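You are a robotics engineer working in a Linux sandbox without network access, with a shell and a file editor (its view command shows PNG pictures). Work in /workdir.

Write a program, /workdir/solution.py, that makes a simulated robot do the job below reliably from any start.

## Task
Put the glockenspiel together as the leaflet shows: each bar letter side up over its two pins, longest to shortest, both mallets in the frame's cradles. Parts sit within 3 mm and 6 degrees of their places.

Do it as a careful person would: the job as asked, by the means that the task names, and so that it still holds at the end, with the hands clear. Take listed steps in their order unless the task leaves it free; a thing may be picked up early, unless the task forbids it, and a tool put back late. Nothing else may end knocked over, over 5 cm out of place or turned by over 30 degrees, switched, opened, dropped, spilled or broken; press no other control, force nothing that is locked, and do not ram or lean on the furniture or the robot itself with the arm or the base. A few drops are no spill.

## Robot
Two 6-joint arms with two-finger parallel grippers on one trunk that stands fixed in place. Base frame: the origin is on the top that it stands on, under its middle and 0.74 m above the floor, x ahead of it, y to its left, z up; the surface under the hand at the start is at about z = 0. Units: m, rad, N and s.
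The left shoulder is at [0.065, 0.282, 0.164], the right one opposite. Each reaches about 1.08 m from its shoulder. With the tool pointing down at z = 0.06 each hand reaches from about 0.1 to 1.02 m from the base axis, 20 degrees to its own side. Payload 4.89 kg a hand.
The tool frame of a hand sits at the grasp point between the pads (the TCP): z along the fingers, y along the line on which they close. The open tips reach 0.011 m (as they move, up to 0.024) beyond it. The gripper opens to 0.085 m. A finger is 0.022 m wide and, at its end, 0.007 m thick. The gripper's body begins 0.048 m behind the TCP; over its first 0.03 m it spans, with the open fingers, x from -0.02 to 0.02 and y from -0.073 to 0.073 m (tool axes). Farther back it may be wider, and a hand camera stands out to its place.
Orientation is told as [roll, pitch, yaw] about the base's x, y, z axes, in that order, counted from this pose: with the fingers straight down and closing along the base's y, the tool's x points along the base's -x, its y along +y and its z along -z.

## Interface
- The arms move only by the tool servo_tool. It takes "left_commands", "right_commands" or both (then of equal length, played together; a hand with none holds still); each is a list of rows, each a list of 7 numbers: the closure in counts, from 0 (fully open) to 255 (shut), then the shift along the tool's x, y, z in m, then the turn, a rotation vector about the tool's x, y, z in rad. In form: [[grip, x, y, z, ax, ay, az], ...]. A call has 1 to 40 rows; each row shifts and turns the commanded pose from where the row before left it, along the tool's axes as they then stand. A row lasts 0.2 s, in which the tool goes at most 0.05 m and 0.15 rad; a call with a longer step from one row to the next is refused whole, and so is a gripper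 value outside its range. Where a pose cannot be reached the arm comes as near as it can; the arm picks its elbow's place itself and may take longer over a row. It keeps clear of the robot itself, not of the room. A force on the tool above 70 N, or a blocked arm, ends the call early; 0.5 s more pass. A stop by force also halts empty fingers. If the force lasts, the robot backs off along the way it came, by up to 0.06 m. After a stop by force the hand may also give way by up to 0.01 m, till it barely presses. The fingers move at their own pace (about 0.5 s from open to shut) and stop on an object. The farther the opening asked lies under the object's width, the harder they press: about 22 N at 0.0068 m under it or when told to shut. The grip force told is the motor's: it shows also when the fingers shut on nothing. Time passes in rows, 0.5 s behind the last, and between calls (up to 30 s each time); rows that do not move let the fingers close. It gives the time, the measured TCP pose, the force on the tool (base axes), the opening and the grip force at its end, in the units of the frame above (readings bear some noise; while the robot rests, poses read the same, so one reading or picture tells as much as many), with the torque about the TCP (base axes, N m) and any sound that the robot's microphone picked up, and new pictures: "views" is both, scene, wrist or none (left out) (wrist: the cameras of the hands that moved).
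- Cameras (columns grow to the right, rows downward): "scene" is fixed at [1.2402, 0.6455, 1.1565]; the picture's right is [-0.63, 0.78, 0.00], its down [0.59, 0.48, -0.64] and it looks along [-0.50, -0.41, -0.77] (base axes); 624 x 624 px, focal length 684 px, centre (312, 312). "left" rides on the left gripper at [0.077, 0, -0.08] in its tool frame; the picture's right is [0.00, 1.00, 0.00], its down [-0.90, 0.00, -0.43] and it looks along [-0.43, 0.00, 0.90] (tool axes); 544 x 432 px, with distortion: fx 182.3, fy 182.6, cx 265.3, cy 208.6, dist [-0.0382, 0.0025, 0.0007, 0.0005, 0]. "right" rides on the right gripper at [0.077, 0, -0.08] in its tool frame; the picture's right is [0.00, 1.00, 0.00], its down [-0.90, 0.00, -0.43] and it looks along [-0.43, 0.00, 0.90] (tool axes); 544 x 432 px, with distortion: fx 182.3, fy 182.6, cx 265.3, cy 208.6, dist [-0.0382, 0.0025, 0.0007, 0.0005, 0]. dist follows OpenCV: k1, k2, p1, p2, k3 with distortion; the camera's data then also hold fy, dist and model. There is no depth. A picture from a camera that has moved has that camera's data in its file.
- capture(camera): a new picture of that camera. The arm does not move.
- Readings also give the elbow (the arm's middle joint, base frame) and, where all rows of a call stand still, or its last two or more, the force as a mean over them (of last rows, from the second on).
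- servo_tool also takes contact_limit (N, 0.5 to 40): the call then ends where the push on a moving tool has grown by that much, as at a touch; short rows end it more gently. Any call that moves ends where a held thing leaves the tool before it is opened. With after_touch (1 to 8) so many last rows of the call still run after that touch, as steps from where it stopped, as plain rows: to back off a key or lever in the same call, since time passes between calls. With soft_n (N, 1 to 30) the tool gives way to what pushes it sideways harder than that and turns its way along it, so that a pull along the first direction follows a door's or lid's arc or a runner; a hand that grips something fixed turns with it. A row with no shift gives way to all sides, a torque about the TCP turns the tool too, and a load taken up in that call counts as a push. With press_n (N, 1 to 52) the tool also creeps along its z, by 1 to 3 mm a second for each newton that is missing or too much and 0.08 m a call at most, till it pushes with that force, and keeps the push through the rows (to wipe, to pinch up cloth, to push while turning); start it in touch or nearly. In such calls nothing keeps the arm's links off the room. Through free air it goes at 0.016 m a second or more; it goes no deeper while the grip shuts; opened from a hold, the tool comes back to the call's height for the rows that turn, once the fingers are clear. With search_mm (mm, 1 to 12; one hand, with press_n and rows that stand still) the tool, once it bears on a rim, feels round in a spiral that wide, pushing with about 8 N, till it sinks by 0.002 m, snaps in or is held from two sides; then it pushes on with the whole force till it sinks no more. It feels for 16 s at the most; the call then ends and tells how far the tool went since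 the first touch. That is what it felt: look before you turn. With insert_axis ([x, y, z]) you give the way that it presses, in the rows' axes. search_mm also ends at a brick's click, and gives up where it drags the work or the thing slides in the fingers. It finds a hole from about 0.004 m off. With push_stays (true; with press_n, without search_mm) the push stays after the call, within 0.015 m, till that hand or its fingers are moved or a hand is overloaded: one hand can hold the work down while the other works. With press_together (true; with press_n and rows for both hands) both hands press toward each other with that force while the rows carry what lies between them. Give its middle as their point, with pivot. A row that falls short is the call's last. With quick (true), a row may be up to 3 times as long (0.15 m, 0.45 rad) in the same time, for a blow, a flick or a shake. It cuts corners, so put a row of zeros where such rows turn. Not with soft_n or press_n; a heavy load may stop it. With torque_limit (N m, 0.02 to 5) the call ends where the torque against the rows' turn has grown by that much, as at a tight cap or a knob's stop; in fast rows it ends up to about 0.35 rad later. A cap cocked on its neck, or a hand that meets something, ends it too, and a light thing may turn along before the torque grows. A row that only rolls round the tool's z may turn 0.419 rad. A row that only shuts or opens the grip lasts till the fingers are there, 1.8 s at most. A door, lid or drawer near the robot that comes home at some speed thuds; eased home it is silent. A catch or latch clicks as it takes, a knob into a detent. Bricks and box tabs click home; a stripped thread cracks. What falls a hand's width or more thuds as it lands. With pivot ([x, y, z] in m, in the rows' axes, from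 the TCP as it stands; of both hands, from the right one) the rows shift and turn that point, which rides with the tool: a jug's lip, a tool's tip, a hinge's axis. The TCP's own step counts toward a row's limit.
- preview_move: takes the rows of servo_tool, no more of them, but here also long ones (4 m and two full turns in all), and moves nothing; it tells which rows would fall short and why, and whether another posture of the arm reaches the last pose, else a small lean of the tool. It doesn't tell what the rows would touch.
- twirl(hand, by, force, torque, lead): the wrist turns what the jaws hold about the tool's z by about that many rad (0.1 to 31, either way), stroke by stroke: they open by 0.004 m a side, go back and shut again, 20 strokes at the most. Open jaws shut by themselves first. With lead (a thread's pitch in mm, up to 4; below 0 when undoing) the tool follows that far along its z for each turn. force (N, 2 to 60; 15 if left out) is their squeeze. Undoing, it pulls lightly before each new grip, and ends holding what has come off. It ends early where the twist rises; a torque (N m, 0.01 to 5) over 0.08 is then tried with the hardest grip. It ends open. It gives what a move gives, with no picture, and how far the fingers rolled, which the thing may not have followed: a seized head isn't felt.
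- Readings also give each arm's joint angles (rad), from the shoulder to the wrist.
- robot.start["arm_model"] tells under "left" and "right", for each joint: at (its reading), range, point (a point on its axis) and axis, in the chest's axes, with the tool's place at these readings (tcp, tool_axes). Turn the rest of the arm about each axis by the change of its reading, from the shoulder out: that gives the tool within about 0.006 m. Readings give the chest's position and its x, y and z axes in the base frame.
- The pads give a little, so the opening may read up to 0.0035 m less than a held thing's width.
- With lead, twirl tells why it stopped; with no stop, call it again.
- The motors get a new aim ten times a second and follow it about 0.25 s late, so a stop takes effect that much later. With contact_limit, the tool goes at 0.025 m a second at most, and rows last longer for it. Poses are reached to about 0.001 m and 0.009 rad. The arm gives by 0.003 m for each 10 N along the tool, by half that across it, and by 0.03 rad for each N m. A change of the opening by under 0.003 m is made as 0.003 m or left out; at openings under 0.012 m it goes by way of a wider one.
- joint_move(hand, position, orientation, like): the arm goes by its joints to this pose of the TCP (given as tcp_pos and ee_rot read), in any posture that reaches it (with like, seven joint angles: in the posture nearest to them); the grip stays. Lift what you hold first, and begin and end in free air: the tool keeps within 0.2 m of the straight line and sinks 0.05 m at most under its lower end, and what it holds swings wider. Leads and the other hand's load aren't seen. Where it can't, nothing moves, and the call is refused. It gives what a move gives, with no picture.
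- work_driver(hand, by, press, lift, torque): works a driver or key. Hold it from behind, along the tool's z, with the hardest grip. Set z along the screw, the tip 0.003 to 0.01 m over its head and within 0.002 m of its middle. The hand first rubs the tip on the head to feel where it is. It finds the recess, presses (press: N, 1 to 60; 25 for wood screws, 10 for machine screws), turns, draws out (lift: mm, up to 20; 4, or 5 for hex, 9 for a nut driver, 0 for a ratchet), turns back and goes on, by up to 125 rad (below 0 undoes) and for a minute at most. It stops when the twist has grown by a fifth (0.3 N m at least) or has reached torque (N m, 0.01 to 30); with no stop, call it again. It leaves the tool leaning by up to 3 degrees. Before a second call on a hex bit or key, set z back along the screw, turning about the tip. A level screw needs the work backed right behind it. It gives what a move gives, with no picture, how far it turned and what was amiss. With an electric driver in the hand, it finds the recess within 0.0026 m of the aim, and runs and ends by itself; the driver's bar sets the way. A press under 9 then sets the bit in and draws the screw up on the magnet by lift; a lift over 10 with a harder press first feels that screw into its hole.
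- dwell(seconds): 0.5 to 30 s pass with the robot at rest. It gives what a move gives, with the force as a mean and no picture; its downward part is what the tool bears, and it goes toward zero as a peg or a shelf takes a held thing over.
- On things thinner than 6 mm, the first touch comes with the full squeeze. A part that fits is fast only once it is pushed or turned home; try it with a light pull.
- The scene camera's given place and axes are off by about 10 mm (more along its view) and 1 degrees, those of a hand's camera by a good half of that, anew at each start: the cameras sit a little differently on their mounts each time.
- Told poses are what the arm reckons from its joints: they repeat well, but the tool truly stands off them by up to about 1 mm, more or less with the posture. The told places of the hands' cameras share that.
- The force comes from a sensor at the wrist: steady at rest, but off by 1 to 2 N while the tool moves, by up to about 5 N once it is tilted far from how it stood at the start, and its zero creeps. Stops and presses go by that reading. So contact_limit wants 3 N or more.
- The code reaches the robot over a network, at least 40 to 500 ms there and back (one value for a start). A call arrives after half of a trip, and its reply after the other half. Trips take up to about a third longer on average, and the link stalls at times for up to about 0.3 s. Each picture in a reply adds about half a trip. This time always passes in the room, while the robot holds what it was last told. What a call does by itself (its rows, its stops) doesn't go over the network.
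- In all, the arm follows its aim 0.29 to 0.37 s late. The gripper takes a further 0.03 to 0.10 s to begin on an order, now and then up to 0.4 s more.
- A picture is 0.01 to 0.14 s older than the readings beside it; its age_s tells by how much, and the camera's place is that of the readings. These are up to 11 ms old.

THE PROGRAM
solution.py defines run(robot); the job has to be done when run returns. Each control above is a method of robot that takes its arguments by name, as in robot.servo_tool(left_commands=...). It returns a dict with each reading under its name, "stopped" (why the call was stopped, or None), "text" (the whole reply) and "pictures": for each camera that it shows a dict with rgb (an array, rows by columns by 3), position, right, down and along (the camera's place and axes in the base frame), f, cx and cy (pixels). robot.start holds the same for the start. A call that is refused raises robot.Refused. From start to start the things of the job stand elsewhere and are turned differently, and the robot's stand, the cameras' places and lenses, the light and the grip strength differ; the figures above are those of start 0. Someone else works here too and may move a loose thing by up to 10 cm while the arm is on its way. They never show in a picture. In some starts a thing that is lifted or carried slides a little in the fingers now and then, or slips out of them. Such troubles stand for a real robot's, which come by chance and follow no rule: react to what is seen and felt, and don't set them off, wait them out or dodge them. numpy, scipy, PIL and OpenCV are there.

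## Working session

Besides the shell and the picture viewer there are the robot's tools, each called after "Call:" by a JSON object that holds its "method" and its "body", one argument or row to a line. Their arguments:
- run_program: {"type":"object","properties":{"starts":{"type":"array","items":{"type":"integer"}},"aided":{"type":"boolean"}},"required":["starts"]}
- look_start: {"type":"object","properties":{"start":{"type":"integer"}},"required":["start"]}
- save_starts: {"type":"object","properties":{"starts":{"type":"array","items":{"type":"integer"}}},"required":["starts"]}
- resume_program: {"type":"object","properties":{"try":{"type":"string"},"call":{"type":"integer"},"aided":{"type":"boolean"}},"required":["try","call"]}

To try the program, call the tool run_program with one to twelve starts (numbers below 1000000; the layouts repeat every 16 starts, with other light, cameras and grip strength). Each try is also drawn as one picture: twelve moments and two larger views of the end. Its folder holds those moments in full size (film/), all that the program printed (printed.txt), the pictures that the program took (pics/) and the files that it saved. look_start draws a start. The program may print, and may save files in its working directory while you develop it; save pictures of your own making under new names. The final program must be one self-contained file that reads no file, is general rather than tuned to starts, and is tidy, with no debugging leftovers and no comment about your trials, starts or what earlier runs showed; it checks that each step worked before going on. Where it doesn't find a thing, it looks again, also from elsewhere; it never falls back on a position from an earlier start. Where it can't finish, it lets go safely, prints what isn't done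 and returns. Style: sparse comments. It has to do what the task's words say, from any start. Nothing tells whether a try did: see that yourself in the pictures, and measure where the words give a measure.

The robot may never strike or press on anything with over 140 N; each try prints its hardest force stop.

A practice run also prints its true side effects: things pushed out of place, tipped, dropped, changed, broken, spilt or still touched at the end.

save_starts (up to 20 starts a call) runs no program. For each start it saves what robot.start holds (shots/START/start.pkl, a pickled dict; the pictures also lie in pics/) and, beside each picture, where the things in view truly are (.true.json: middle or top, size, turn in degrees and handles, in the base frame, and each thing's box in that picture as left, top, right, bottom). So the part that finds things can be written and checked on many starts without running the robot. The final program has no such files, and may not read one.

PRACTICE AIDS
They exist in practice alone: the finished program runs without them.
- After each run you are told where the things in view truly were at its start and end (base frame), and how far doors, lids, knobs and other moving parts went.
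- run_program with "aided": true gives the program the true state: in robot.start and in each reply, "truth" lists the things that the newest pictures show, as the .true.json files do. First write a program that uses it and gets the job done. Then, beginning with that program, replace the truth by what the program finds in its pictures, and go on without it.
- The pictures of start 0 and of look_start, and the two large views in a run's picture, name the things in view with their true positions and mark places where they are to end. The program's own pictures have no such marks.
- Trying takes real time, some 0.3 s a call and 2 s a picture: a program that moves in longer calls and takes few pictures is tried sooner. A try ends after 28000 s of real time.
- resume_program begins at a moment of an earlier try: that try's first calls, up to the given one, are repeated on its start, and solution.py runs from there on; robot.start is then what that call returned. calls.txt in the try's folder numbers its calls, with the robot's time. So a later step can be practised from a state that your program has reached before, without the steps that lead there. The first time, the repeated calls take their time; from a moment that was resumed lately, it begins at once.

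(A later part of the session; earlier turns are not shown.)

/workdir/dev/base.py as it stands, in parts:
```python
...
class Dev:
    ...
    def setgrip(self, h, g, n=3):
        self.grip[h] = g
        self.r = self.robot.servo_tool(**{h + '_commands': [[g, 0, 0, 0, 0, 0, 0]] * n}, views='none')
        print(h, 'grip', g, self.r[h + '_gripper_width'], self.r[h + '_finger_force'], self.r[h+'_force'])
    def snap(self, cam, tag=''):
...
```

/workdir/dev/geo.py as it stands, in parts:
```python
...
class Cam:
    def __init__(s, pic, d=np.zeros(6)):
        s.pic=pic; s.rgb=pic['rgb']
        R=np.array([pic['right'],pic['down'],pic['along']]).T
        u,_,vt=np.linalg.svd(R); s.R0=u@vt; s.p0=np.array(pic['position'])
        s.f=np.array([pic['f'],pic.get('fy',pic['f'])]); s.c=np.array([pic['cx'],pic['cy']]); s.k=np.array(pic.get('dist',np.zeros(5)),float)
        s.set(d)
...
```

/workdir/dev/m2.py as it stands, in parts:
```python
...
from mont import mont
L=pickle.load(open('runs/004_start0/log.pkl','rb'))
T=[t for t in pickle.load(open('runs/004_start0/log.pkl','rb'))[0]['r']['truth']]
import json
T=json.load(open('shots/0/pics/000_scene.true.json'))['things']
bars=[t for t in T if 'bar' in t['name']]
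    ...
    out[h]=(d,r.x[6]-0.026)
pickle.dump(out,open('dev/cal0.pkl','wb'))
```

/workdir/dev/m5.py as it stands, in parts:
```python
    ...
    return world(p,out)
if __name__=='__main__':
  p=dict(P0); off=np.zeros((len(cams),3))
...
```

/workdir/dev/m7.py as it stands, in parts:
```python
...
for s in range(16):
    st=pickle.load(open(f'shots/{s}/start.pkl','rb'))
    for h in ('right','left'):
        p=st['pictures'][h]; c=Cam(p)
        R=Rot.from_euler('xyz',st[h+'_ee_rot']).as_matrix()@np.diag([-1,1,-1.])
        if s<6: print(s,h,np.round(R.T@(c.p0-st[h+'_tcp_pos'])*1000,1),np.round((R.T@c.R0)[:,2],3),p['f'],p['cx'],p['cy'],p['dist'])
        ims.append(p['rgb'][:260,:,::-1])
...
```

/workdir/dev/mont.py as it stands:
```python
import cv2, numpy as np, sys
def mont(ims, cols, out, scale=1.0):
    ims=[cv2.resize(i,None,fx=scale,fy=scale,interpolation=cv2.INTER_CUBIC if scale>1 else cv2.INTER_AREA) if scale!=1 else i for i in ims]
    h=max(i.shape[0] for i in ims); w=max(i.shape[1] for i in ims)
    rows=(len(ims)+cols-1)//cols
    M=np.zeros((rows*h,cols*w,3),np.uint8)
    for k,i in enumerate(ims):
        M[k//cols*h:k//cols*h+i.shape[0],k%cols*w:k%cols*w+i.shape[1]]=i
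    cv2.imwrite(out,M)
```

View /workdir/v/a.png

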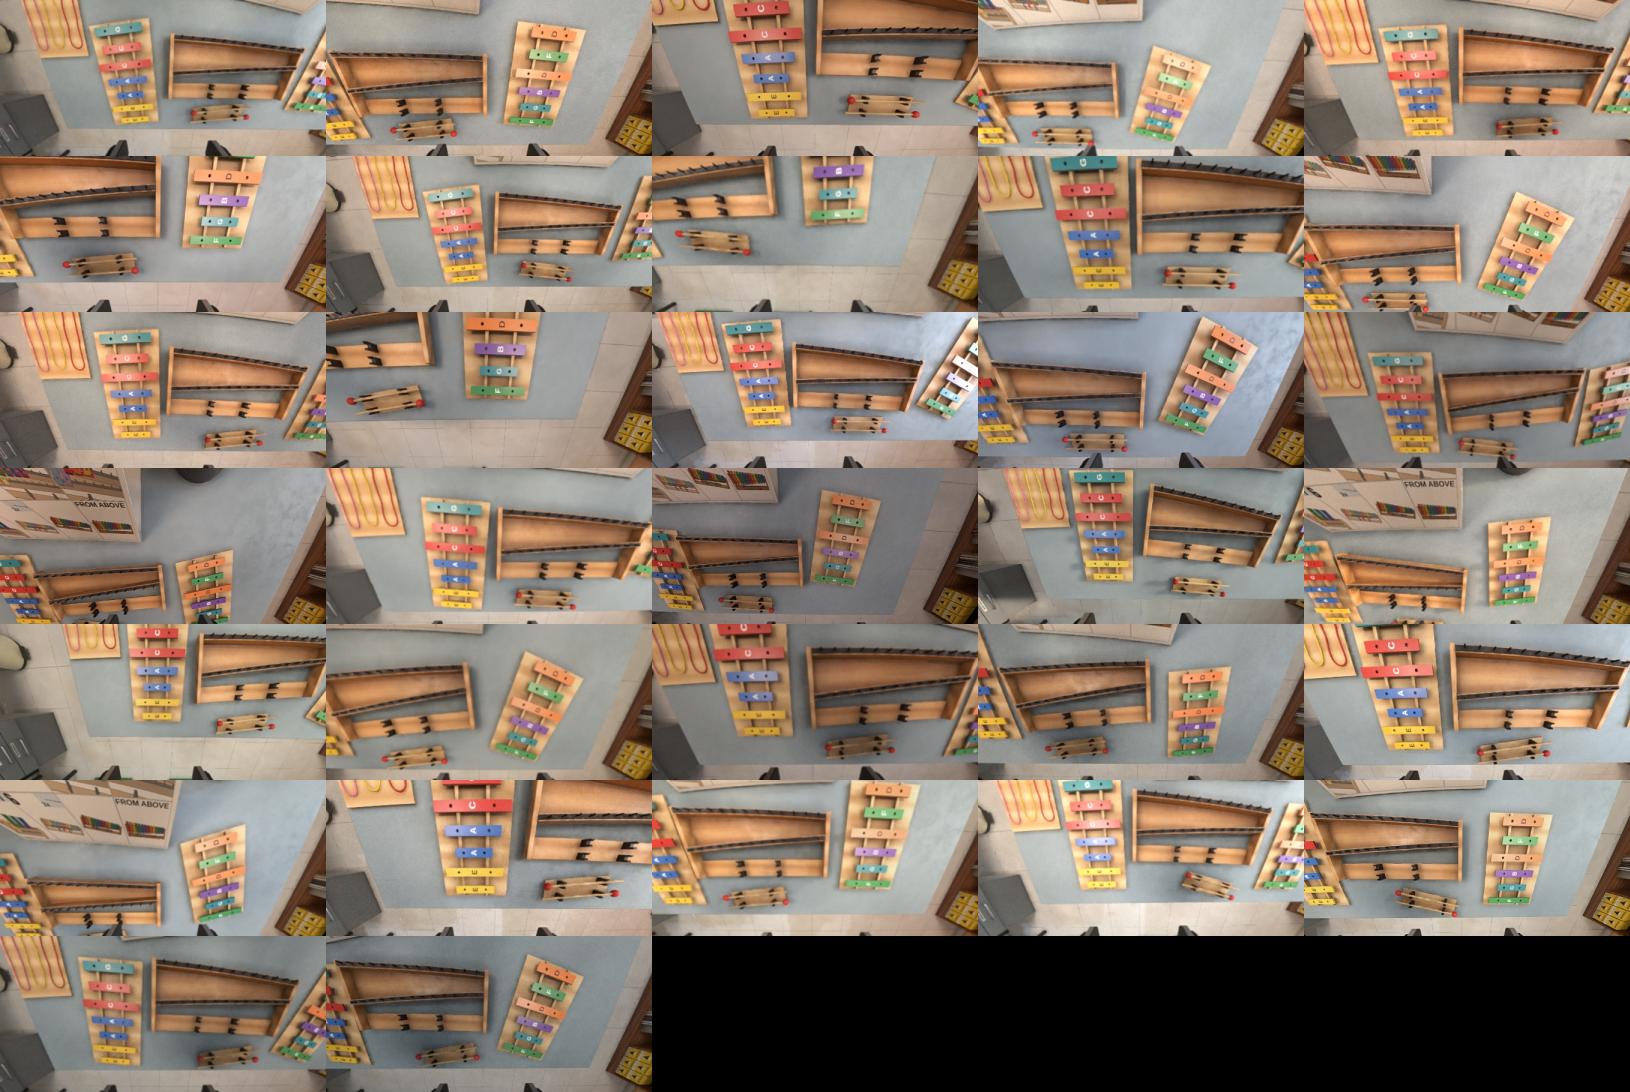

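```bash
mkdir -p /workdir/src && cd /workdir && cat > src/a_model.py <<'EOF'
"""Assembles the glockenspiel: 13 bars over their pins, then both mallets into the cradles."""
from collections import namedtuple

import cv2
import numpy as np
from scipy.optimize import least_squares
from scipy.spatial.transform import Rotation

# Sizes in m. The frame's x runs from the bars to the cradles, its y from long bars to short ones.
BAR_LENGTHS = 0.1733 * 2 ** (-np.array([0, 2, 4, 5, 7, 9, 11, 12, 14, 16, 17, 19, 21]) / 24)
BAR_WIDTH, BAR_HEIGHT, BAR_PITCH = 0.022, 0.006, 0.030
HOLE_AT, HOLE_RADIUS = 0.276, 0.0035
FELT_TOP, PIN_TOP, PIN_RADIUS = 0.0445, 0.061, 0.002
BOARD_BAR_Z = 0.023
CRADLE_X, CRADLE_Y, CRADLE_FLOOR, CRADLE_TOP = (0.0909, 0.1219), 0.060, 0.029, 0.040
MALLET_HALF, HEAD_AT, HEAD_RADIUS, SHAFT_RADIUS = 0.115, 0.104, 0.011, 0.0035

# Hue in degrees where each paint begins, is full, stays full and ends.
PAINTS = {
    'red': (-30, -15, 6, 14), 'orange': (5, 12, 21, 32), 'yellow': (35, 43, 58, 75),
    'green': (75, 95, 150, 168), 'teal': (150, 168, 192, 206), 'blue': (198, 212, 238, 255),
    'purple': (240, 256, 295, 325),
}

Box = namedtuple('Box', 'pose half')
Marks = namedtuple('Marks', 'points normals inner group')
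Fit = namedtuple('Fit', 'pose support')


# ---------------------------------------------------------------- geometry

def pose_of(position=(0, 0, 0), axes=np.eye(3)):
    pose = np.eye(4)
    pose[:3, :3], pose[:3, 3] = axes, position
    return pose


def motion(x=0.0, y=0.0, z=0.0, rx=0.0, ry=0.0, rz=0.0):
    return pose_of((x, y, z), Rotation.from_rotvec([rx, ry, rz]).as_matrix())


def motion_between(a, b):
    step = inverse(a) @ b
    return np.r_[step[:3, 3], Rotation.from_matrix(step[:3, :3]).as_rotvec()]


def inverse(pose):
    return pose_of(-pose[:3, :3].T @ pose[:3, 3], pose[:3, :3].T)


def carry(pose, points):
    return np.asarray(points, float) @ pose[:3, :3].T + pose[:3, 3]


def heading(pose):
    return np.arctan2(pose[1, 0], pose[0, 0])


def levelled(pose):
    return motion(*pose[:3, 3], rz=heading(pose))


def unit(vectors):
    return vectors / np.maximum(np.linalg.norm(vectors, axis=-1, keepdims=True), 1e-12)


def wrapped(angle):
    return (angle + np.pi) % (2 * np.pi) - np.pi


def span(x, y, z):
    limits = np.array([x, y, z], float)
    return Box(pose_of(limits.mean(1)), np.abs(limits[:, 1] - limits[:, 0]) / 2)


def placed(pose, boxes):
    return [Box(pose @ box.pose, box.half) for box in boxes]


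def blocked(boxes, eye, points, through=False):
    """Which sight lines from the eye meet a box before their point (or anywhere, with through)."""
    hit = np.zeros(points.shape[:-1], bool)
    for box in boxes:
        origin = carry(inverse(box.pose), eye)
        ray = (points - eye) @ box.pose[:3, :3] + 1e-12
        a, b = (-box.half - origin) / ray, (box.half - origin) / ray
        enter, leave = np.minimum(a, b).max(-1), np.maximum(a, b).min(-1)
        hit |= (enter < leave) & (leave > 0) & (through | (enter < 0.995))
    return hit


def outline(box, eye, spacing):
    """Points on a box's silhouette with their outward normals and the axis each edge runs along."""
    origin = carry(inverse(box.pose), eye)
    points, normals, axes = [np.zeros((0, 3))], [np.zeros((0, 3))], [np.zeros(0, int)]
    for k in range(3):
        i, j = (k + 1) % 3, (k + 2) % 3
        room = box.half[k] - 0.002
        for si, sj in ((1, 1), (1, -1), (-1, 1), (-1, -1)):
            if room < 0.002 or (origin[i] * si > box.half[i]) == (origin[j] * sj > box.half[j]):
                continue
            edge = np.zeros((int(2 * room / spacing) + 2, 3))
            edge[:, i], edge[:, j] = si * box.half[i], sj * box.half[j]
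            edge[:, k] = np.linspace(-room, room, len(edge))
            normal = unit(np.cross(np.eye(3)[k], edge - origin))
            points.append(carry(box.pose, edge))
            normals.append(normal * np.sign((normal * edge).sum(1))[:, None] @ box.pose[:3, :3].T)
            axes.append(np.full(len(edge), k))
    return np.vstack(points), np.vstack(normals), np.concatenate(axes)


def joined(parts):
    return Marks(*(np.concatenate(column) for column in zip(*parts)))


def chosen(marks, keep):
    return Marks(*(column[keep] for column in marks))


def tip_reach(opening):
    """How far the fingertips lie beyond the TCP; the fingers swing on an arc."""
    return np.sqrt(0.0567 ** 2 - (opening / 2 - 0.0055) ** 2) - 0.0320


def gripper_boxes(opening):
    tip, inside = tip_reach(opening), opening / 2
    boxes = [span((-0.038, 0.038), (-0.04, 0.04), (-0.15, -0.075)),
             span((-0.02, 0.02), (-0.073, 0.073), (-0.078, -0.048))]
    for side in (-1, 1):
        boxes += [span((-0.011, 0.011), (side * inside, side * (inside + 0.008)), (tip - 0.018, tip)),
                  span((-0.012, 0.012), (side * inside, side * (inside + 0.014)), (tip - 0.04, tip - 0.018)),
                  span((-0.02, 0.02), (side * inside, side * (inside + 0.035)), (-0.048, tip - 0.04))]
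    return boxes
EOF
cat > src/b_vision.py <<'EOF'


# ---------------------------------------------------------------- pictures

class View:
    """One picture of a hand camera, with the tool's pose and what hides parts of it."""

    def __init__(self, picture, tool, mount, opening):
        self.rgb = cv2.GaussianBlur(picture['rgb'].astype(np.float32), (0, 0), 0.5)
        self.focal = np.array([picture['f'], picture.get('fy', picture['f'])])
        self.centre = np.array([picture['cx'], picture['cy']])
        self.lens = np.array(picture.get('dist', np.zeros(5)), float)
        self.tool = tool
        self.hand = placed(tool, gripper_boxes(opening))
        self.hsv = cv2.cvtColor(cv2.GaussianBlur(self.rgb, (0, 0), 0.8) / 255, cv2.COLOR_RGB2HSV)
        self.remount(mount)

    def remount(self, mount):
        self.camera = self.tool @ mount
        self.eye = self.camera[:3, 3]

    def project(self, points):
        q = (points - self.eye) @ self.camera[:3, :3]
        depth = np.maximum(q[..., 2], 0.3 * np.hypot(q[..., 0], q[..., 1]) + 1e-6)
        x, y = q[..., 0] / depth, q[..., 1] / depth
        k1, k2, p1, p2, k3 = self.lens
        r2 = x * x + y * y
        gain = 1 + r2 * (k1 + r2 * (k2 + r2 * k3))
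        return np.stack([x * gain + 2 * p1 * x * y + p2 * (r2 + 2 * x * x),
                         y * gain + p1 * (r2 + 2 * y * y) + 2 * p2 * x * y], -1) * self.focal + self.centre

    def shows(self, points, hiding=()):
        pixels = self.project(points)
        inside = ((pixels > 3) & (pixels < np.array(self.rgb.shape[1::-1]) - 4)).all(-1)
        return inside & ~blocked(self.hand + list(hiding), self.eye, points)

    def paint(self, name):
        """How much each pixel looks like that paint, from 0 to 1."""
        limits = np.array(PAINTS[name], float)
        hue = (self.hsv[..., 0] - limits.mean() + 180) % 360 - 180 + limits.mean()
        return (np.interp(hue, limits, [0, 1, 1, 0]) * np.interp(self.hsv[..., 1], [0.1, 0.4], [0, 1])
                * np.interp(self.hsv[..., 2], [0.1, 0.22], [0, 1])).astype(np.float32)

    def darkness(self):
        value = self.hsv[..., 2]
        around = cv2.GaussianBlur(value, (0, 0), 10)
        return np.interp(value / (around + 0.01), [0.5, 0.95], [1, 0]).astype(np.float32)


def sample(image, pixels):
    flat = pixels.reshape(-1, 2).astype(np.float32)
    rows = np.resize(flat, (len(flat) // 1024 + 1, 1024, 2))
    values = cv2.remap(image, rows, None, cv2.INTER_LINEAR, borderMode=cv2.BORDER_REPLICATE)
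    return values.reshape(-1, *image.shape[2:])[:len(flat)].reshape(pixels.shape[:-1] + image.shape[2:])


def search_plane(view, image, stencil, centre, radius, count, turns, cell=0.002):
    """The best level poses of a stencil(x, y) of weights, in the plane through centre."""
    steps = np.arange(-radius, radius + cell / 2, cell)
    grid = np.stack([*np.meshgrid(steps, steps, indexing='ij'), np.zeros((len(steps),) * 2)], -1) + centre
    shown = view.shows(grid[::3, ::3]).astype(np.uint8)
    shown = cv2.resize(shown, grid.shape[:2], interpolation=cv2.INTER_NEAREST)
    plane = sample(image, view.project(grid)) * shown
    around = np.arange(-stencil.size, stencil.size + cell / 2, cell)
    x, y = np.meshgrid(around, around, indexing='ij')
    best, best_turn = np.full(plane.shape, -np.inf, np.float32), np.zeros(plane.shape)
    for turn in turns:
        weights = stencil(x * np.cos(turn) + y * np.sin(turn), y * np.cos(turn) - x * np.sin(turn))
        up, down = np.maximum(weights, 0), np.maximum(-weights, 0)
        kernel = (up / up.sum() - down / down.sum()).astype(np.float32)
        score = cv2.filter2D(plane, -1, kernel, borderType=cv2.BORDER_CONSTANT)
        best_turn[score > best] = turn
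        best = np.maximum(best, score)
    found = []
    for _ in range(count):
        peak = np.unravel_index(best.argmax(), best.shape)
        if best[peak] < 0.06:
            break
        found.append((best[peak], motion(*grid[peak], rz=best_turn[peak])))
        best[np.linalg.norm(grid - grid[peak], axis=-1) < 0.02] = -np.inf
    return found


# ---------------------------------------------------------------- fitting outlines to edges

Edges = namedtuple('Edges', 'view points pixels normals group found')


def find_edges(view, thing, pose, reach, hiding):
    """For each visible mark of the thing, the picture's edge across it within reach pixels."""
    marks = thing.marks(carry(inverse(pose), view.eye))
    points, normals = carry(pose, marks.points), marks.normals @ pose[:3, :3].T
    keep = view.shows(points, hiding) & view.shows(points + 0.002 * normals, hiding)
    marks, points, normals = chosen(marks, keep), points[keep], normals[keep]
    pixels = view.project(points)
    along = view.project(points + 1e-4 * unit(np.cross(normals, points - view.eye))) - pixels
    across = unit(along[:, ::-1] * [-1, 1])
    across *= np.sign((across * (view.project(points + 1e-4 * normals) - pixels)).sum(1))[:, None]
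    offsets = np.arange(-reach - 1, reach + 1.01, 0.25)
    strips = sample(view.rgb, pixels[:, None] + across[:, None] * offsets[:, None])
    level = thing.unlike(strips, sample(view.rgb, view.project(carry(pose, marks.inner)))[:, None])
    slope = level[:, 4:] - level[:, :-4]
    before, middle, after = slope[:, :-2], slope[:, 1:-1], slope[:, 2:]
    offsets = offsets[3:-3]
    merit = (middle * (middle >= before) * (middle >= after) * (middle > thing.faintest)
             * np.exp(-0.5 * (offsets / reach) ** 2) / (1 + 8 * level[:, 1:-5]))
    pick = np.arange(len(points)), merit.argmax(1)
    bend = np.minimum(before[pick] - 2 * middle[pick] + after[pick], -1e-9)
    offset = offsets[pick[1]] + np.clip(0.125 * (before[pick] - after[pick]) / bend, -0.2, 0.2)
    return Edges(view, marks.points, pixels + across * offset[:, None], across, marks.group, merit[pick] > 0)


def misfit(edges, pose):
    gap = edges.view.project(carry(pose, edges.points)) - edges.pixels
    return (gap * edges.normals).sum(1) * edges.found


def fit_outline(views, thing, guess, slack, reaches=(4, 3, 2, 1.5, 1.5), hiding=()):
    """Moves the guess onto the pictures' edges; slack is its uncertainty along and about its own axes."""
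    slack, change = np.array(slack, float), np.zeros(6)
    for reach in reaches:
        edges = [find_edges(view, thing, guess @ motion(*change), reach, hiding) for view in views]

        def errors(step):
            return np.concatenate([misfit(e, guess @ motion(*step)) for e in edges])

        for _ in range(3):
            error = errors(change)
            slopes = np.column_stack([(errors(change + 1e-6 * axis) - error) / 1e-6 for axis in np.eye(6)])
            weighted = slopes.T / (1 + (error / (0.3 * reach)) ** 2)
            change -= np.linalg.solve(weighted @ slopes + np.diag(slack ** -2.0),
                                      weighted @ error + change / slack ** 2)
    good = (np.abs(errors(change)) < 0.8) & np.concatenate([e.found for e in edges])
    group = np.concatenate([e.group for e in edges])
    support = {name: (good[group == name].sum(), (group == name).sum()) for name in thing.groups}
    return Fit(guess @ motion(*change), support)


def share(fit, *groups):
    good, seen = np.sum([fit.support[name] for name in groups], 0)
    return good / max(seen, 1)


def unlike_colour(strips, inner):
    """Distance from the thing's own colour, in which mere shading counts less."""
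    size = np.linalg.norm(inner, axis=-1) + 20
    shade = ((strips - inner) * unit(inner)).sum(-1)
    return np.sqrt(np.maximum(((strips - inner) ** 2).sum(-1) - 0.8 * shade ** 2, 0)) / size


# ---------------------------------------------------------------- the things

class Frame:
    groups = ('felt', 'pin', 'cradle')
    faintest = 0.025
    size = 0.22

    def __init__(self):
        self.pose = None
        self.pins = np.array([[side * HOLE_AT * length, BAR_PITCH * (k - 6), 0]
                              for k, length in enumerate(BAR_LENGTHS) for side in (-1, 1)])
        self.felts = [Box(motion(side * 0.0359, 0, FELT_TOP - 0.001, rz=side * 0.059), np.array([0.005, 0.2003, 0.001]))
                      for side in (-1, 1)]
        self.cradles = []
        for x in CRADLE_X:
            for y in ((side * CRADLE_Y - 0.005, side * CRADLE_Y + 0.005) for side in (-1, 1)):
                self.cradles += [span((x - 0.009, x + 0.009), y, (0.0095, CRADLE_FLOOR)),
                                 span((x - 0.009, x - 0.0045), y, (CRADLE_FLOOR, CRADLE_TOP)),
                                 span((x + 0.0045, x + 0.009), y, (CRADLE_FLOOR, CRADLE_TOP))]
        self.wood = [Box(felt.pose @ motion(z=-FELT_TOP / 2), np.array([0.006, 0.2, FELT_TOP / 2 - 0.001]))
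                     for felt in self.felts]
        self.wood += [span((-0.059, 0.133), (-0.212, -0.2), (0, 0.04)), span((-0.036, 0.133), (0.2, 0.212), (0, 0.04)),
                      span((0.08, 0.133), (-0.2, 0.2), (0, 0.0095))]

    def __call__(self, x, y):
        off_felt = np.abs(np.abs(x) - 0.0359 + 0.059 * y)
        rails = (np.abs(y) < 0.2) * np.where(off_felt < 0.005, 1, -1.0 * ((off_felt > 0.008) & (off_felt < 0.016)))
        return rails

    def marks(self, eye):
        parts = []
        for name, boxes, spacing in (('felt', self.felts, 0.004), ('cradle', self.cradles, 0.003)):
            for box in boxes:
                points, normals, _ = outline(box, eye, spacing)
                parts.append(Marks(points, normals, points - 0.002 * normals, np.full(len(points), name)))
        marks = joined(parts)
        dark = self.felts + self.cradles
        clear = ~np.any([blocked(dark, eye, marks.points + gap * marks.normals, True) for gap in (0.0003, 0.002)], 0)
        parts = [chosen(marks, clear & ~blocked(self.wood, eye, marks.points))]
        pins = self.pins[np.linalg.norm((self.pins - eye)[:, :2], axis=1) > 0.03]
        sideways = unit(np.cross([0, 0, 1], pins - eye))
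        for height in (0.049, 0.0525, 0.0545, 0.0565):
            for side in (-1, 1):
                axis = pins + [0, 0, height]
                parts.append(Marks(axis + side * PIN_RADIUS * sideways, side * sideways, axis, np.full(len(pins), 'pin')))
        return joined(parts)

    @staticmethod
    def unlike(strips, inner):
        return np.maximum(strips.mean(-1) - strips.mean(-1).min(1, keepdims=True), 0) / 255


class Bar:
    """Its x runs along it, toward the top of its letter."""
    groups = ('side', 'end', 'hole', 'other hole')
    faintest = 0.015
    unlike = staticmethod(unlike_colour)

    def __init__(self, slot):
        self.paint = list(PAINTS)[slot % 7]
        self.name = f"{'long' if slot < 7 else 'short'} {self.paint} bar"
        self.half = np.array([BAR_LENGTHS[slot], BAR_WIDTH, BAR_HEIGHT]) / 2
        self.hole = HOLE_AT * BAR_LENGTHS[slot]
        self.size = self.half[0] + 0.015
        self.boxes = [Box(np.eye(4), self.half)]
        self.seat = motion(0, BAR_PITCH * (slot - 6), FELT_TOP + self.half[2], rz=np.pi)
        self.pose = None

    def __call__(self, x, y):
        beyond, beside = np.abs(x) - self.half[0], np.abs(y) - self.half[1]
        inside = (beyond < 0) & (beside < -0.001) & (np.abs(x) > 0.008)
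        return (inside * (1.0 + (beyond > -0.012)) - (beyond < 0) * (beside > 0.002) * (beside < 0.008)
                - 3.0 * (beyond > 0.002) * (beyond < 0.012) * (beside < 0))

    def marks(self, eye):
        points, normals, axes = outline(self.boxes[0], eye, 0.004)
        inner = np.clip(points, 0.0035 - self.half, self.half - 0.0035)
        inner[:, 2] = self.half[2]
        rim = Marks(points, normals, inner, np.where(axes == 0, 'side', 'end'))
        parts = [chosen(rim, np.abs(points[:, 0]) > 0.009)]
        turn = np.linspace(0, 2 * np.pi, 16, endpoint=False)
        spokes = np.column_stack([np.cos(turn), np.sin(turn), 0 * turn])
        for side, name in ((1, 'hole'), (-1, 'other hole')):
            middle = np.array([side * self.hole, 0, self.half[2]])
            parts.append(Marks(middle + HOLE_RADIUS * spokes, -spokes, middle + 0.007 * spokes, np.full(16, name)))
        return joined(parts)

    def painted(self, view, pose):
        spots = [(x, y, self.half[2]) for x in np.linspace(-0.9, 0.9, 14) * self.half[0] for y in (-0.007, 0.007)]
        spots = carry(pose, spots)
        values = sample(view.paint(self.paint), view.project(spots))[view.shows(spots)]
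        return np.percentile(values, 70) if len(values) > 8 else 0.0
EOF
cat > dev/t1.py <<'EOF'
import sys,pickle,json,time; sys.path.insert(0,'dev')
exec(open('src/a_model.py').read()+open('src/b_vision.py').read())
from mont import mont
DOWN=np.diag([-1.,1,-1])
def mk(st,h,pic=None):
    p=pic or st['pictures'][h]
    tool=pose_of(st[h+'_tcp_pos'],Rotation.from_euler('xyz',st[h+'_ee_rot']).as_matrix()@DOWN)
    cam=pose_of(p['position'],Rotation.from_matrix(np.column_stack([p['right'],p['down'],p['along']])).as_matrix())
    return View(p,tool,inverse(tool)@cam,st[h+'_gripper_width'])
if __name__=='__main__':
  for s in map(int,sys.argv[1:]):
    st=pickle.load(open(f'shots/{s}/start.pkl','rb'))
    T={t['name'].replace(' tone',''):t for t in json.load(open(f'shots/{s}/pics/000_scene.true.json'))['things']}
    for h in ('right','left'):
        v=mk(st,h); t0=time.time()
        for k in range(13):
            b=Bar(k); t=T[b.name]
            if (t['centre'][1]>0)!=(h=='left') or not v.shows(np.array([t['centre']])-[[0.012,0,0]]).all(): continue
            c=search_plane(v,v.paint(b.paint),b,np.array([0.48,0.33 if h=='left' else -0.33,0.025]),0.3,3,np.radians(np.arange(0,180,5)))
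            out=[]
            for sc,g in c:
                f=fit_outline([v],b,g@motion(z=-0.002),[.01,.01,.01,.02,.03,.1])
                e=np.linalg.norm(f.pose[:2,3]-t['centre'][:2])
                out.append(f"{'*' if e<0.018 else ' '}{sc:.2f} s{share(f,'side'):.2f} e{share(f,'end'):.2f} h{share(f,'hole'):.2f} {share(f,'other hole'):.2f} p{b.painted(v,f.pose):.2f} z{f.pose[2,3]*1000:.0f}")
                if e<0.018: hs=np.median(sample(v.hsv,v.project(carry(f.pose,[(x,.007,.003) for x in np.linspace(-.04,.04,9)]))),0)
            print(s,b.name[:9].ljust(9),np.round(hs,2),' | '.join(out))
        print(time.time()-t0)
EOF
python3 dev/t1.py 0 1 7 12
```

```text
0 long red  [9.52 0.51 0.89] *0.76 s1.00 e1.00 h0.94 1.00 p0.90 z16 |  0.48 s0.88 e0.08 h0.00 0.00 p0.83 z18 | *0.45 s0.86 e0.00 h0.00 0.00 p0.81 z18
0 long yell [43.68  0.67  0.92] *0.87 s1.00 e0.83 h1.00 1.00 p1.00 z14 | *0.55 s0.94 e0.50 h0.12 0.06 p1.00 z12 |  0.54 s0.79 e0.50 h0.19 0.19 p0.97 z21
0 long teal [165.47   0.21   0.64] *0.44 s0.78 e1.00 h1.00 0.69 p0.53 z14 |  0.26 s0.41 e0.17 h0.00 1.00 p0.51 z15 |  0.22 s0.81 e0.67 h0.00 0.31 p0.55 z0
0 long blue [223.43   0.35   0.69] *0.76 s1.00 e1.00 h1.00 1.00 p0.91 z17 |  0.51 s0.72 e1.00 h0.19 0.44 p1.00 z10 |  0.50 s0.68 e1.00 h0.25 0.00 p0.98 z31
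0 short red [9.75 0.49 0.91] *0.56 s0.88 e1.00 h1.00 0.94 p0.65 z17 |  0.56 s0.94 e0.50 h0.00 0.44 p0.85 z24 |  0.54 s0.96 e0.50 h0.31 0.00 p0.81 z21
0 short yel [43.85  0.71  0.9 ] *0.83 s0.92 e1.00 h0.88 0.88 p1.00 z13 |  0.68 s0.96 e0.17 h0.25 0.25 p1.00 z21 |  0.66 s1.00 e0.50 h0.50 0.00 p1.00 z14
0 short blu [220.65   0.46   0.65] *0.83 s1.00 e1.00 h1.00 1.00 p1.00 z13 |  0.57 s1.00 e0.58 h0.19 0.19 p0.91 z26 |  0.57 s1.00 e0.67 h0.38 0.19 p0.88 z25
2.4917197227478027
0 long oran [220.65   0.46   0.65]  0.36 s0.29 e0.83 h0.00 0.19 p0.75 z15 |  0.34 s0.81 e0.50 h0.19 0.50 p0.61 z18 |  0.33 s0.74 e0.33 h0.38 0.44 p0.75 z29
0 long gree [113.27   0.39   0.62] *0.87 s0.79 e1.00 h0.88 0.88 p1.00 z14 |  0.52 s0.75 e0.67 h0.00 0.00 p0.98 z13 |  0.50 s0.72 e0.08 h0.56 0.38 p0.99 z16
0 long purp [299.28   0.3    0.67] *0.45 s1.00 e0.92 h0.88 1.00 p0.69 z15 |  0.29 s0.50 e0.25 h0.00 0.50 p0.63 z19 | *0.26 s0.84 e0.50 h0.00 0.00 p0.65 z21
0 short ora [23.94  0.57  0.99] *0.49 s0.81 e1.00 h0.88 0.62 p0.75 z10 |  0.39 s0.98 e0.50 h0.00 0.38 p0.84 z15 |  0.33 s0.44 e0.08 h0.12 0.12 p0.77 z18
0 short gre [92.94  0.3   0.76]  0.66 s0.70 e0.58 h0.38 0.38 p1.00 z22 |  0.66 s0.82 e0.50 h0.62 0.00 p0.98 z14 | *0.46 s0.98 e0.83 h1.00 1.00 p0.74 z12
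0 short tea [174.25   0.36   0.61] *0.70 s1.00 e1.00 h1.00 0.81 p0.87 z13 |  0.36 s0.50 e0.08 h0.31 1.00 p0.85 z14 |  0.34 s0.50 e0.75 h0.88 0.12 p0.69 z21
2.008371591567993
1 long red  [7.59 0.53 0.83] *0.83 s0.68 e1.00 h1.00 1.00 p1.00 z15 |  0.58 s0.62 e0.90 h0.00 0.00 p1.00 z35 |  0.56 s0.55 e0.64 h0.00 0.25 p0.90 z28
1 long yell [42.41  0.65  0.89] *0.71 s0.97 e0.83 h0.94 0.75 p0.88 z18 | *0.46 s0.84 e0.00 h0.00 0.00 p0.88 z15 |  0.44 s0.90 e0.50 h0.00 0.00 p0.86 z15
1 long blue [42.41  0.65  0.89]  0.46 s0.67 e1.00 h0.06 0.00 p0.88 z30 |  0.45 s0.72 e0.83 h0.00 0.06 p0.95 z11 |  0.44 s0.70 e0.00 h0.25 0.25 p0.91 z18
1 short yel [40.88  0.72  0.85] *0.64 s0.92 e1.00 h0.62 1.00 p0.74 z16 |  0.64 s0.96 e0.42 h0.62 0.00 p0.91 z16 |  0.53 s1.00 e0.50 h0.00 0.56 p0.82 z10
1 short blu [223.41   0.35   0.64] *0.78 s1.00 e1.00 h1.00 1.00 p0.97 z18 |  0.35 s0.30 e0.17 h1.00 0.44 p0.70 z22 |  0.34 s0.35 e0.25 h0.62 0.19 p0.68 z30
1.3576915264129639
1 long oran [27.3   0.45  0.99]  0.33 s0.33 e0.25 h0.38 0.00 p0.69 z26 |  0.31 s0.01 e0.25 h0.38 0.38 p0.54 z9 | *0.31 s0.93 e1.00 h1.00 1.00 p0.55 z21
1 long gree [120.84   0.39   0.69] *0.85 s0.87 e1.00 h1.00 1.00 p0.96 z13 |  0.75 s0.50 e0.75 h0.00 0.00 p1.00 z22 |  0.49 s0.75 e0.17 h0.50 0.38 p0.95 z17
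1 long purp [285.08   0.33   0.72] *0.66 s1.00 e1.00 h1.00 1.00 p0.77 z15 |  0.33 s0.50 e0.25 h0.00 1.00 p0.69 z17 |  0.32 s0.80 e0.58 h0.12 0.19 p0.74 z22
1 short ora [285.08   0.33   0.72]  0.33 s0.65 e0.50 h0.62 0.31 p0.69 z24 |  0.30 s0.40 e0.50 h0.00 0.62 p0.69 z17 |  0.28 s0.40 e0.25 h0.69 0.69 p0.58 z20
1 short gre [285.08   0.33   0.72]  0.65 s0.89 e0.58 h0.56 0.06 p0.97 z19 |  0.65 s0.82 e0.67 h0.31 0.56 p0.98 z24 |  0.61 s0.48 e0.25 h0.00 0.00 p1.00 z27
1 short tea [178.37   0.41   0.67] *0.74 s1.00 e1.00 h0.94 1.00 p0.95 z13 |  0.35 s0.45 e0.50 h0.75 0.12 p0.78 z19 |  0.32 s0.27 e0.08 h0.31 0.94 p0.39 z25
1.477745771408081
7 long red  [6.01 0.59 0.74] *0.90 s1.00 e0.92 h0.69 1.00 p0.99 z18 | *0.58 s0.88 e0.08 h0.00 0.00 p0.99 z23 |  0.57 s0.85 e0.17 h0.00 0.00 p0.99 z22
7 long yell [41.28  0.73  0.83] *0.68 s0.65 e1.00 h0.88 1.00 p0.76 z17 |  0.44 s0.84 e0.00 h0.50 0.44 p0.78 z13 |  0.43 s0.85 e1.00 h0.75 0.38 p0.76 z14
7 long teal [174.04   0.19   0.54] *0.41 s1.00 e0.83 h1.00 0.94 p0.66 z15 |  0.29 s0.55 e0.25 h0.62 0.25 p0.62 z25 |  0.25 s0.80 e0.25 h0.25 0.31 p0.65 z17
7 long blue [223.31   0.44   0.57] *0.84 s1.00 e1.00 h0.81 0.94 p1.00 z19 |  0.51 s0.72 e0.75 h0.25 0.31 p0.99 z10 |  0.51 s0.55 e0.67 h0.62 0.00 p1.00 z31
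7 short red [7.09 0.54 0.77] *0.83 s0.98 e0.50 h0.88 1.00 p0.98 z17 |  0.70 s0.92 e0.50 h0.56 0.00 p1.00 z17 |  0.68 s0.94 e0.50 h0.00 0.38 p0.99 z24
7 short yel [41.7   0.77  0.83] *0.68 s0.81 e1.00 h1.00 1.00 p0.81 z15 |  0.54 s0.96 e0.50 h0.19 0.31 p0.78 z21 |  0.51 s0.98 e0.50 h0.94 0.12 p0.77 z13
7 short blu [221.09   0.52   0.54] *0.88 s1.00 e1.00 h0.75 0.88 p1.00 z17 |  0.61 s1.00 e0.58 h0.19 0.44 p1.00 z21 |  0.60 s1.00 e0.83 h0.50 0.19 p1.00 z26
2.481560707092285
7 long oran [21.06  0.71  0.84] *0.52 s0.53 e0.92 h0.75 0.88 p1.00 z17 |  0.42 s0.67 e0.50 h1.00 0.38 p0.98 z17 |  0.37 s0.79 e0.25 h0.31 0.12 p0.74 z14
7 long purp [286.18   0.42   0.5 ] *0.82 s0.52 e1.00 h1.00 0.94 p1.00 z19 |  0.41 s0.36 e0.50 h0.88 0.00 p0.72 z15 |  0.40 s0.54 e0.33 h0.50 0.38 p0.99 z22
7 short ora [21.08  0.59  0.9 ] *0.54 s0.94 e1.00 h1.00 0.75 p0.99 z14 |  0.42 s0.12 e0.75 h0.31 0.88 p0.79 z25 |  0.42 s0.48 e0.75 h0.06 0.62 p1.00 z16
7 short gre [114.77   0.36   0.54] *0.81 s0.68 e1.00 h1.00 0.94 p0.90 z13 |  0.58 s0.50 e0.58 h0.31 0.31 p1.00 z18 |  0.52 s0.50 e0.50 h0.25 0.31 p1.00 z17
7 short tea [178.88   0.43   0.43] *0.61 s0.68 e1.00 h0.88 0.00 p1.00 z18 |  0.39 s0.42 e0.00 h0.38 0.94 p0.76 z21 |  0.30 s0.50 e0.42 h0.75 0.75 p0.47 z22
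1.236011028289795
12 long red  [7.52 0.51 0.96] *0.84 s1.00 e1.00 h0.88 1.00 p1.00 z20 |  0.61 s0.72 e0.92 h0.44 0.00 p1.00 z10 |  0.58 s0.57 e1.00 h0.00 0.00 p0.99 z19
12 long yell [45.22  0.66  0.99] *0.90 s0.96 e1.00 h0.88 1.00 p1.00 z21 |  0.60 s0.74 e0.92 h0.25 0.00 p1.00 z20 |  0.60 s0.79 e0.00 h0.25 0.19 p1.00 z20
12 long blue [224.19   0.32   0.82] *0.75 s1.00 e0.75 h1.00 1.00 p1.00 z25 |  0.58 s0.72 e0.50 h0.25 0.06 p1.00 z24 |  0.57 s0.73 e0.67 h0.19 0.31 p1.00 z16
12 short red [5.19 0.61 0.92] *0.96 s0.58 e1.00 h0.69 1.00 p1.00 z18 |  0.71 s1.00 e0.50 h0.31 0.00 p1.00 z17 |  0.55 s0.98 e0.50 h0.00 0.31 p0.80 z18
12 short yel [44.88  0.72  0.97] *0.91 s1.00 e1.00 h0.56 0.44 p1.00 z22 |  0.71 s0.94 e0.50 h0.62 0.00 p1.00 z17 |  0.71 s1.00 e0.50 h0.00 0.69 p1.00 z14
12 short blu [219.94   0.49   0.79] *0.95 s1.00 e1.00 h0.94 1.00 p1.00 z23 |  0.63 s1.00 e0.50 h0.44 0.06 p1.00 z28 |  0.48 s0.23 e0.25 h0.00 0.31 p1.00 z20
1.5231308937072754
12 long oran [23.59  0.53  0.98] *0.51 s0.89 e1.00 h0.69 0.62 p0.78 z6 |  0.35 s0.92 e0.50 h0.88 0.88 p0.65 z34 |  0.33 s0.99 e0.25 h0.50 0.38 p0.58 z14
12 long gree [125.36   0.4    0.6 ] *0.81 s0.62 e1.00 h1.00 1.00 p0.98 z12 |  0.50 s0.00 e0.50 h0.00 0.00 p1.00 z23 |  0.50 s0.04 e0.50 h0.00 0.00 p1.00 z21
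12 long purp [277.01   0.4    0.66] *0.79 s0.70 e0.92 h0.88 0.94 p0.99 z10 |  0.41 s0.52 e0.33 h0.31 0.25 p0.94 z18 |  0.37 s0.32 e0.50 h0.94 0.12 p0.78 z12
12 short ora [24.76  0.44  0.98]  0.42 s0.77 e0.50 h0.00 0.25 p0.81 z14 | *0.37 s1.00 e1.00 h0.88 0.88 p0.70 z9 |  0.36 s0.96 e0.42 h0.44 0.56 p0.66 z29
12 short gre [24.76  0.44  0.98]  0.64 s0.50 e0.42 h0.25 0.19 p1.00 z24 |  0.62 s0.75 e0.75 h0.44 0.31 p1.00 z21 |  0.62 s0.50 e0.50 h0.25 0.19 p1.00 z27
12 short tea [184.59   0.47   0.58] *0.80 s0.68 e1.00 h1.00 1.00 p1.00 z10 |  0.37 s0.52 e0.75 h0.81 0.00 p0.66 z15 |  0.36 s0.43 e0.00 h0.25 0.94 p0.81 z14
1.4027917385101318
```

```bash
cd /workdir && python3 - <<'EOF'
s=open('src/b_vision.py').read()
s=s.replace('''        points, normals, axes = outline(self.boxes[0], eye, 0.004)
        inner = np.clip(points, 0.0035 - self.half, self.half - 0.0035)
        inner[:, 2] = self.half[2]
        rim = Marks(points, normals, inner, np.where(axes == 0, 'side', 'end'))
        parts = [chosen(rim, np.abs(points[:, 0]) > 0.009)]
        turn''','''        return self.rim

    def top_face(self):
        length, width, top = self.half
        along = np.arange(0.010, length - 0.002, 0.004)
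        parts = []
        for side in (-1, 1):
            for name, spots, normal in (('side', [(x, side * width, top) for x in (*along, *-along)], (0, side, 0)),
                                        ('end', [(side * length, y, top) for y in np.linspace(-0.008, 0.008, 7)], (side, 0, 0))):
                normals = np.tile(np.array(normal, float), (len(spots), 1))
                parts.append(Marks(np.array(spots), normals, spots - 0.0035 * normals, np.full(len(spots), name)))
        turn''')
s=s.replace('''        self.seat = motion(0, BAR_PITCH''','''        self.rim = self.top_face()
        self.seat = motion(0, BAR_PITCH''')
s=s.replace('''    along = view.project(points + 1e-4 * unit(np.cross(normals, points - view.eye))) - pixels
''','''    along = view.project(points + 1e-4 * marks.tangents @ pose[:3, :3].T) - pixels
''')
s=s.replace("0.8 * shade ** 2","SH * shade ** 2")
open('src/b_vision.py','w').write(s)
EOF
python3 - <<'EOF'
import re
s=open('/workdir/src/a_model.py').read()
s=s.replace("'points normals inner group'","'points tangents normals inner group'")
a=s.index('def outline('); b=s.index('def joined(')
s=s[:a]+'''def marks_of(points, tangents, normals, depth, group):
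    """Outline points; the thing's own colour is taken depth behind each."""
    points = np.array(points, float).reshape(-1, 3)
    tangents, normals = (np.broadcast_to(v, points.shape).astype(float) for v in (tangents, normals))
    return Marks(points, tangents, normals, points - depth * normals, np.full(len(points), group))


def silhouette(box, eye, spacing, group):
    origin, axes = carry(inverse(box.pose), eye), box.pose[:3, :3]
    parts = []
    for k in np.flatnonzero(box.half > 0.004):
        i, j, room = (k + 1) % 3, (k + 2) % 3, box.half[k] - 0.002
        for si, sj in ((1, 1), (1, -1), (-1, 1), (-1, -1)):
            if (origin[i] * si > box.half[i]) != (origin[j] * sj > box.half[j]):
                edge = np.zeros((int(2 * room / spacing) + 2, 3))
                edge[:, i], edge[:, j] = si * box.half[i], sj * box.half[j]
                edge[:, k] = np.linspace(-room, room, len(edge))
                normals = unit(np.cross(np.eye(3)[k], edge - origin))
                normals *= np.sign((normals * edge).sum(1))[:, None]
                parts.append(marks_of(carry(box.pose, edge), axes[:, k], normals @ axes.T, 0.002, group))
    return parts


'''+s[b:]
open('/workdir/src/a_model.py','w').write(s)
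s=open('/workdir/src/b_vision.py').read()
a=s.index("    def marks(self, eye):\n        parts = []\n        for name, boxes"); b=s.index("    @staticmethod\n    def unlike(strips")
s=s[:a]+'''    def marks(self, eye):
        marks = joined([part for box in self.felts for part in silhouette(box, eye, 0.004, 'felt')]
                       + [part for box in self.cradles for part in silhouette(box, eye, 0.003, 'cradle')])
        unseen = blocked(self.wood, eye, marks.points)
        for gap in (0.0003, 0.002):
            unseen |= blocked(self.felts + self.cradles, eye, marks.points + gap * marks.normals, through=True)
        parts = [chosen(marks, ~unseen)]
        pins = self.pins[np.linalg.norm((self.pins - eye)[:, :2], axis=1) > 0.03]
        sideways = unit(np.cross([0, 0, 1], pins - eye))
        for height in (0.049, 0.0525, 0.0545, 0.0565):
            for normals in (sideways, -sideways):
                parts.append(marks_of(pins + [0, 0, height] + PIN_RADIUS * normals, (0, 0, 1), normals, PIN_RADIUS, 'pin'))
        return joined(parts)

'''+s[b:]
a=s.index("    def top_face(self):"); b=s.index("    def painted(")
s=s[:a]+'''    def top_face(self):
        length, width, top = self.half
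        along = np.arange(0.010, length - 0.002, 0.004)
        turn = np.linspace(0, 2 * np.pi, 16, endpoint=False)
        spokes = np.column_stack([np.cos(turn), np.sin(turn), 0 * turn])
        parts = []
        for side, name in ((1, 'hole'), (-1, 'other hole')):
            parts += [
                marks_of([(x, side * width, top) for x in (*along, *-along)], (1, 0, 0), (0, side, 0), 0.0035, 'side'),
                marks_of([(side * length, y, top) for y in np.linspace(-0.008, 0.008, 7)], (0, 1, 0), (side, 0, 0),
                         0.0035, 'end'),
                marks_of([side * self.hole, 0, top] + HOLE_RADIUS * spokes, np.cross(spokes, (0, 0, 1)), -spokes,
                         0.0035, name)]
        return joined(parts)

'''+s[b:]
open('/workdir/src/b_vision.py','w').write(s)
EOF
cat > dev/t2.py <<'EOF'
import sys; sys.path.insert(0,'dev')
from t1 import *
import t1
L=pickle.load(open('runs/004_start0/log.pkl','rb'))
cal=pickle.load(open('dev/cal0.pkl','rb'))
T={t['name'].replace(' tone',''):t for t in json.load(open(f'shots/0/pics/000_scene.true.json'))['things']}
def view(l):
    h=l['cam']; p=l['pic']; st=l['r']
    cam=pose_of(p['position'],Rotation.from_matrix(np.column_stack([p['right'],p['down'],p['along']])).as_matrix())
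    M=np.array([[0,1,0],[-0.903,0,-0.4298],[-0.4298,0,0.903]]).T; M=Rotation.from_matrix(M).as_matrix()
    mount=pose_of([0.0768,0,-0.0797],M); tool=cam@inverse(mount)
    return View(p,tool,mount@motion(*cal[h][0]),st[h+'_gripper_width'])
for SH in (0.8,0.5,0):
  t1.SH=SH
  E=[];G={g:[] for g in Bar.groups}
  for l in L[:15]:
    v=view(l); h=l['cam']
    for k in range(13):
        b=Bar(k); t=T[b.name]
        g=motion(*(np.array(t['centre'])+[-.001,-.0005,0]),rz=np.radians(t['yaw']+90))
        if not v.shows(carry(g,[[b.half[0],0,0],[-b.half[0],0,0]])).all() or np.linalg.norm(v.eye-g[:3,3])>0.2: continue
        f=fit_outline([v],b,g@motion(0.001,0.001,0.002),[.01,.01,.01,.02,.1,.1])
        f0=fit_outline([v],b,g,[.01,.01,.00001,.00001,.00001,.1])
        e=find_edges(v,b,f0.pose,1.5,()); m=misfit(e,f0.pose)
        for n in G: G[n]+=list(m[(e.group==n)&e.found])
        E.append(np.r_[motion_between(f0.pose,f.pose)*1000,[share(f,n) for n in b.groups]])
  E=np.array(E); print(SH,len(E),np.round(E.mean(0),2),np.round(E.std(0),2),np.round(E.min(0)[6:],2),{n:(round(np.median(G[n]),2),round(np.std(G[n]),2)) for n in G})
EOF
python3 dev/t2.py
```

```text
0.8 47 [-0.01  0.04 -0.24  1.66 -3.1  -0.47  0.97  0.98  0.84  0.86] [ 0.16  0.31  0.61  2.35 10.59  3.65  0.04  0.06  0.18  0.16] [0.82 0.64 0.31 0.5 ] {'side': (np.float64(-0.02), np.float64(0.31)), 'end': (np.float64(0.13), np.float64(0.34)), 'hole': (np.float64(-0.49), np.float64(0.31)), 'other hole': (np.float64(-0.48), np.float64(0.33))}
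0.5 47 [-0.    0.05 -0.41  0.55 -1.07  0.3   0.99  0.98  0.87  0.86] [0.15 0.27 0.41 2.7  8.67 2.85 0.03 0.05 0.18 0.16] [0.85 0.79 0.31 0.5 ] {'side': (np.float64(0.04), np.float64(0.28)), 'end': (np.float64(0.13), np.float64(0.38)), 'hole': (np.float64(-0.46), np.float64(0.31)), 'other hole': (np.float64(-0.46), np.float64(0.31))}
0 47 [-0.02  0.05 -0.53  0.07 -0.33  0.43  0.99  0.97  0.88  0.87] [0.22 0.27 0.49 3.01 9.91 2.96 0.03 0.06 0.16 0.16] [0.85 0.71 0.38 0.5 ] {'side': (np.float64(0.05), np.float64(0.29)), 'end': (np.float64(0.14), np.float64(0.4)), 'hole': (np.float64(-0.46), np.float64(0.3)), 'other hole': (np.float64(-0.45), np.float64(0.31))}
```

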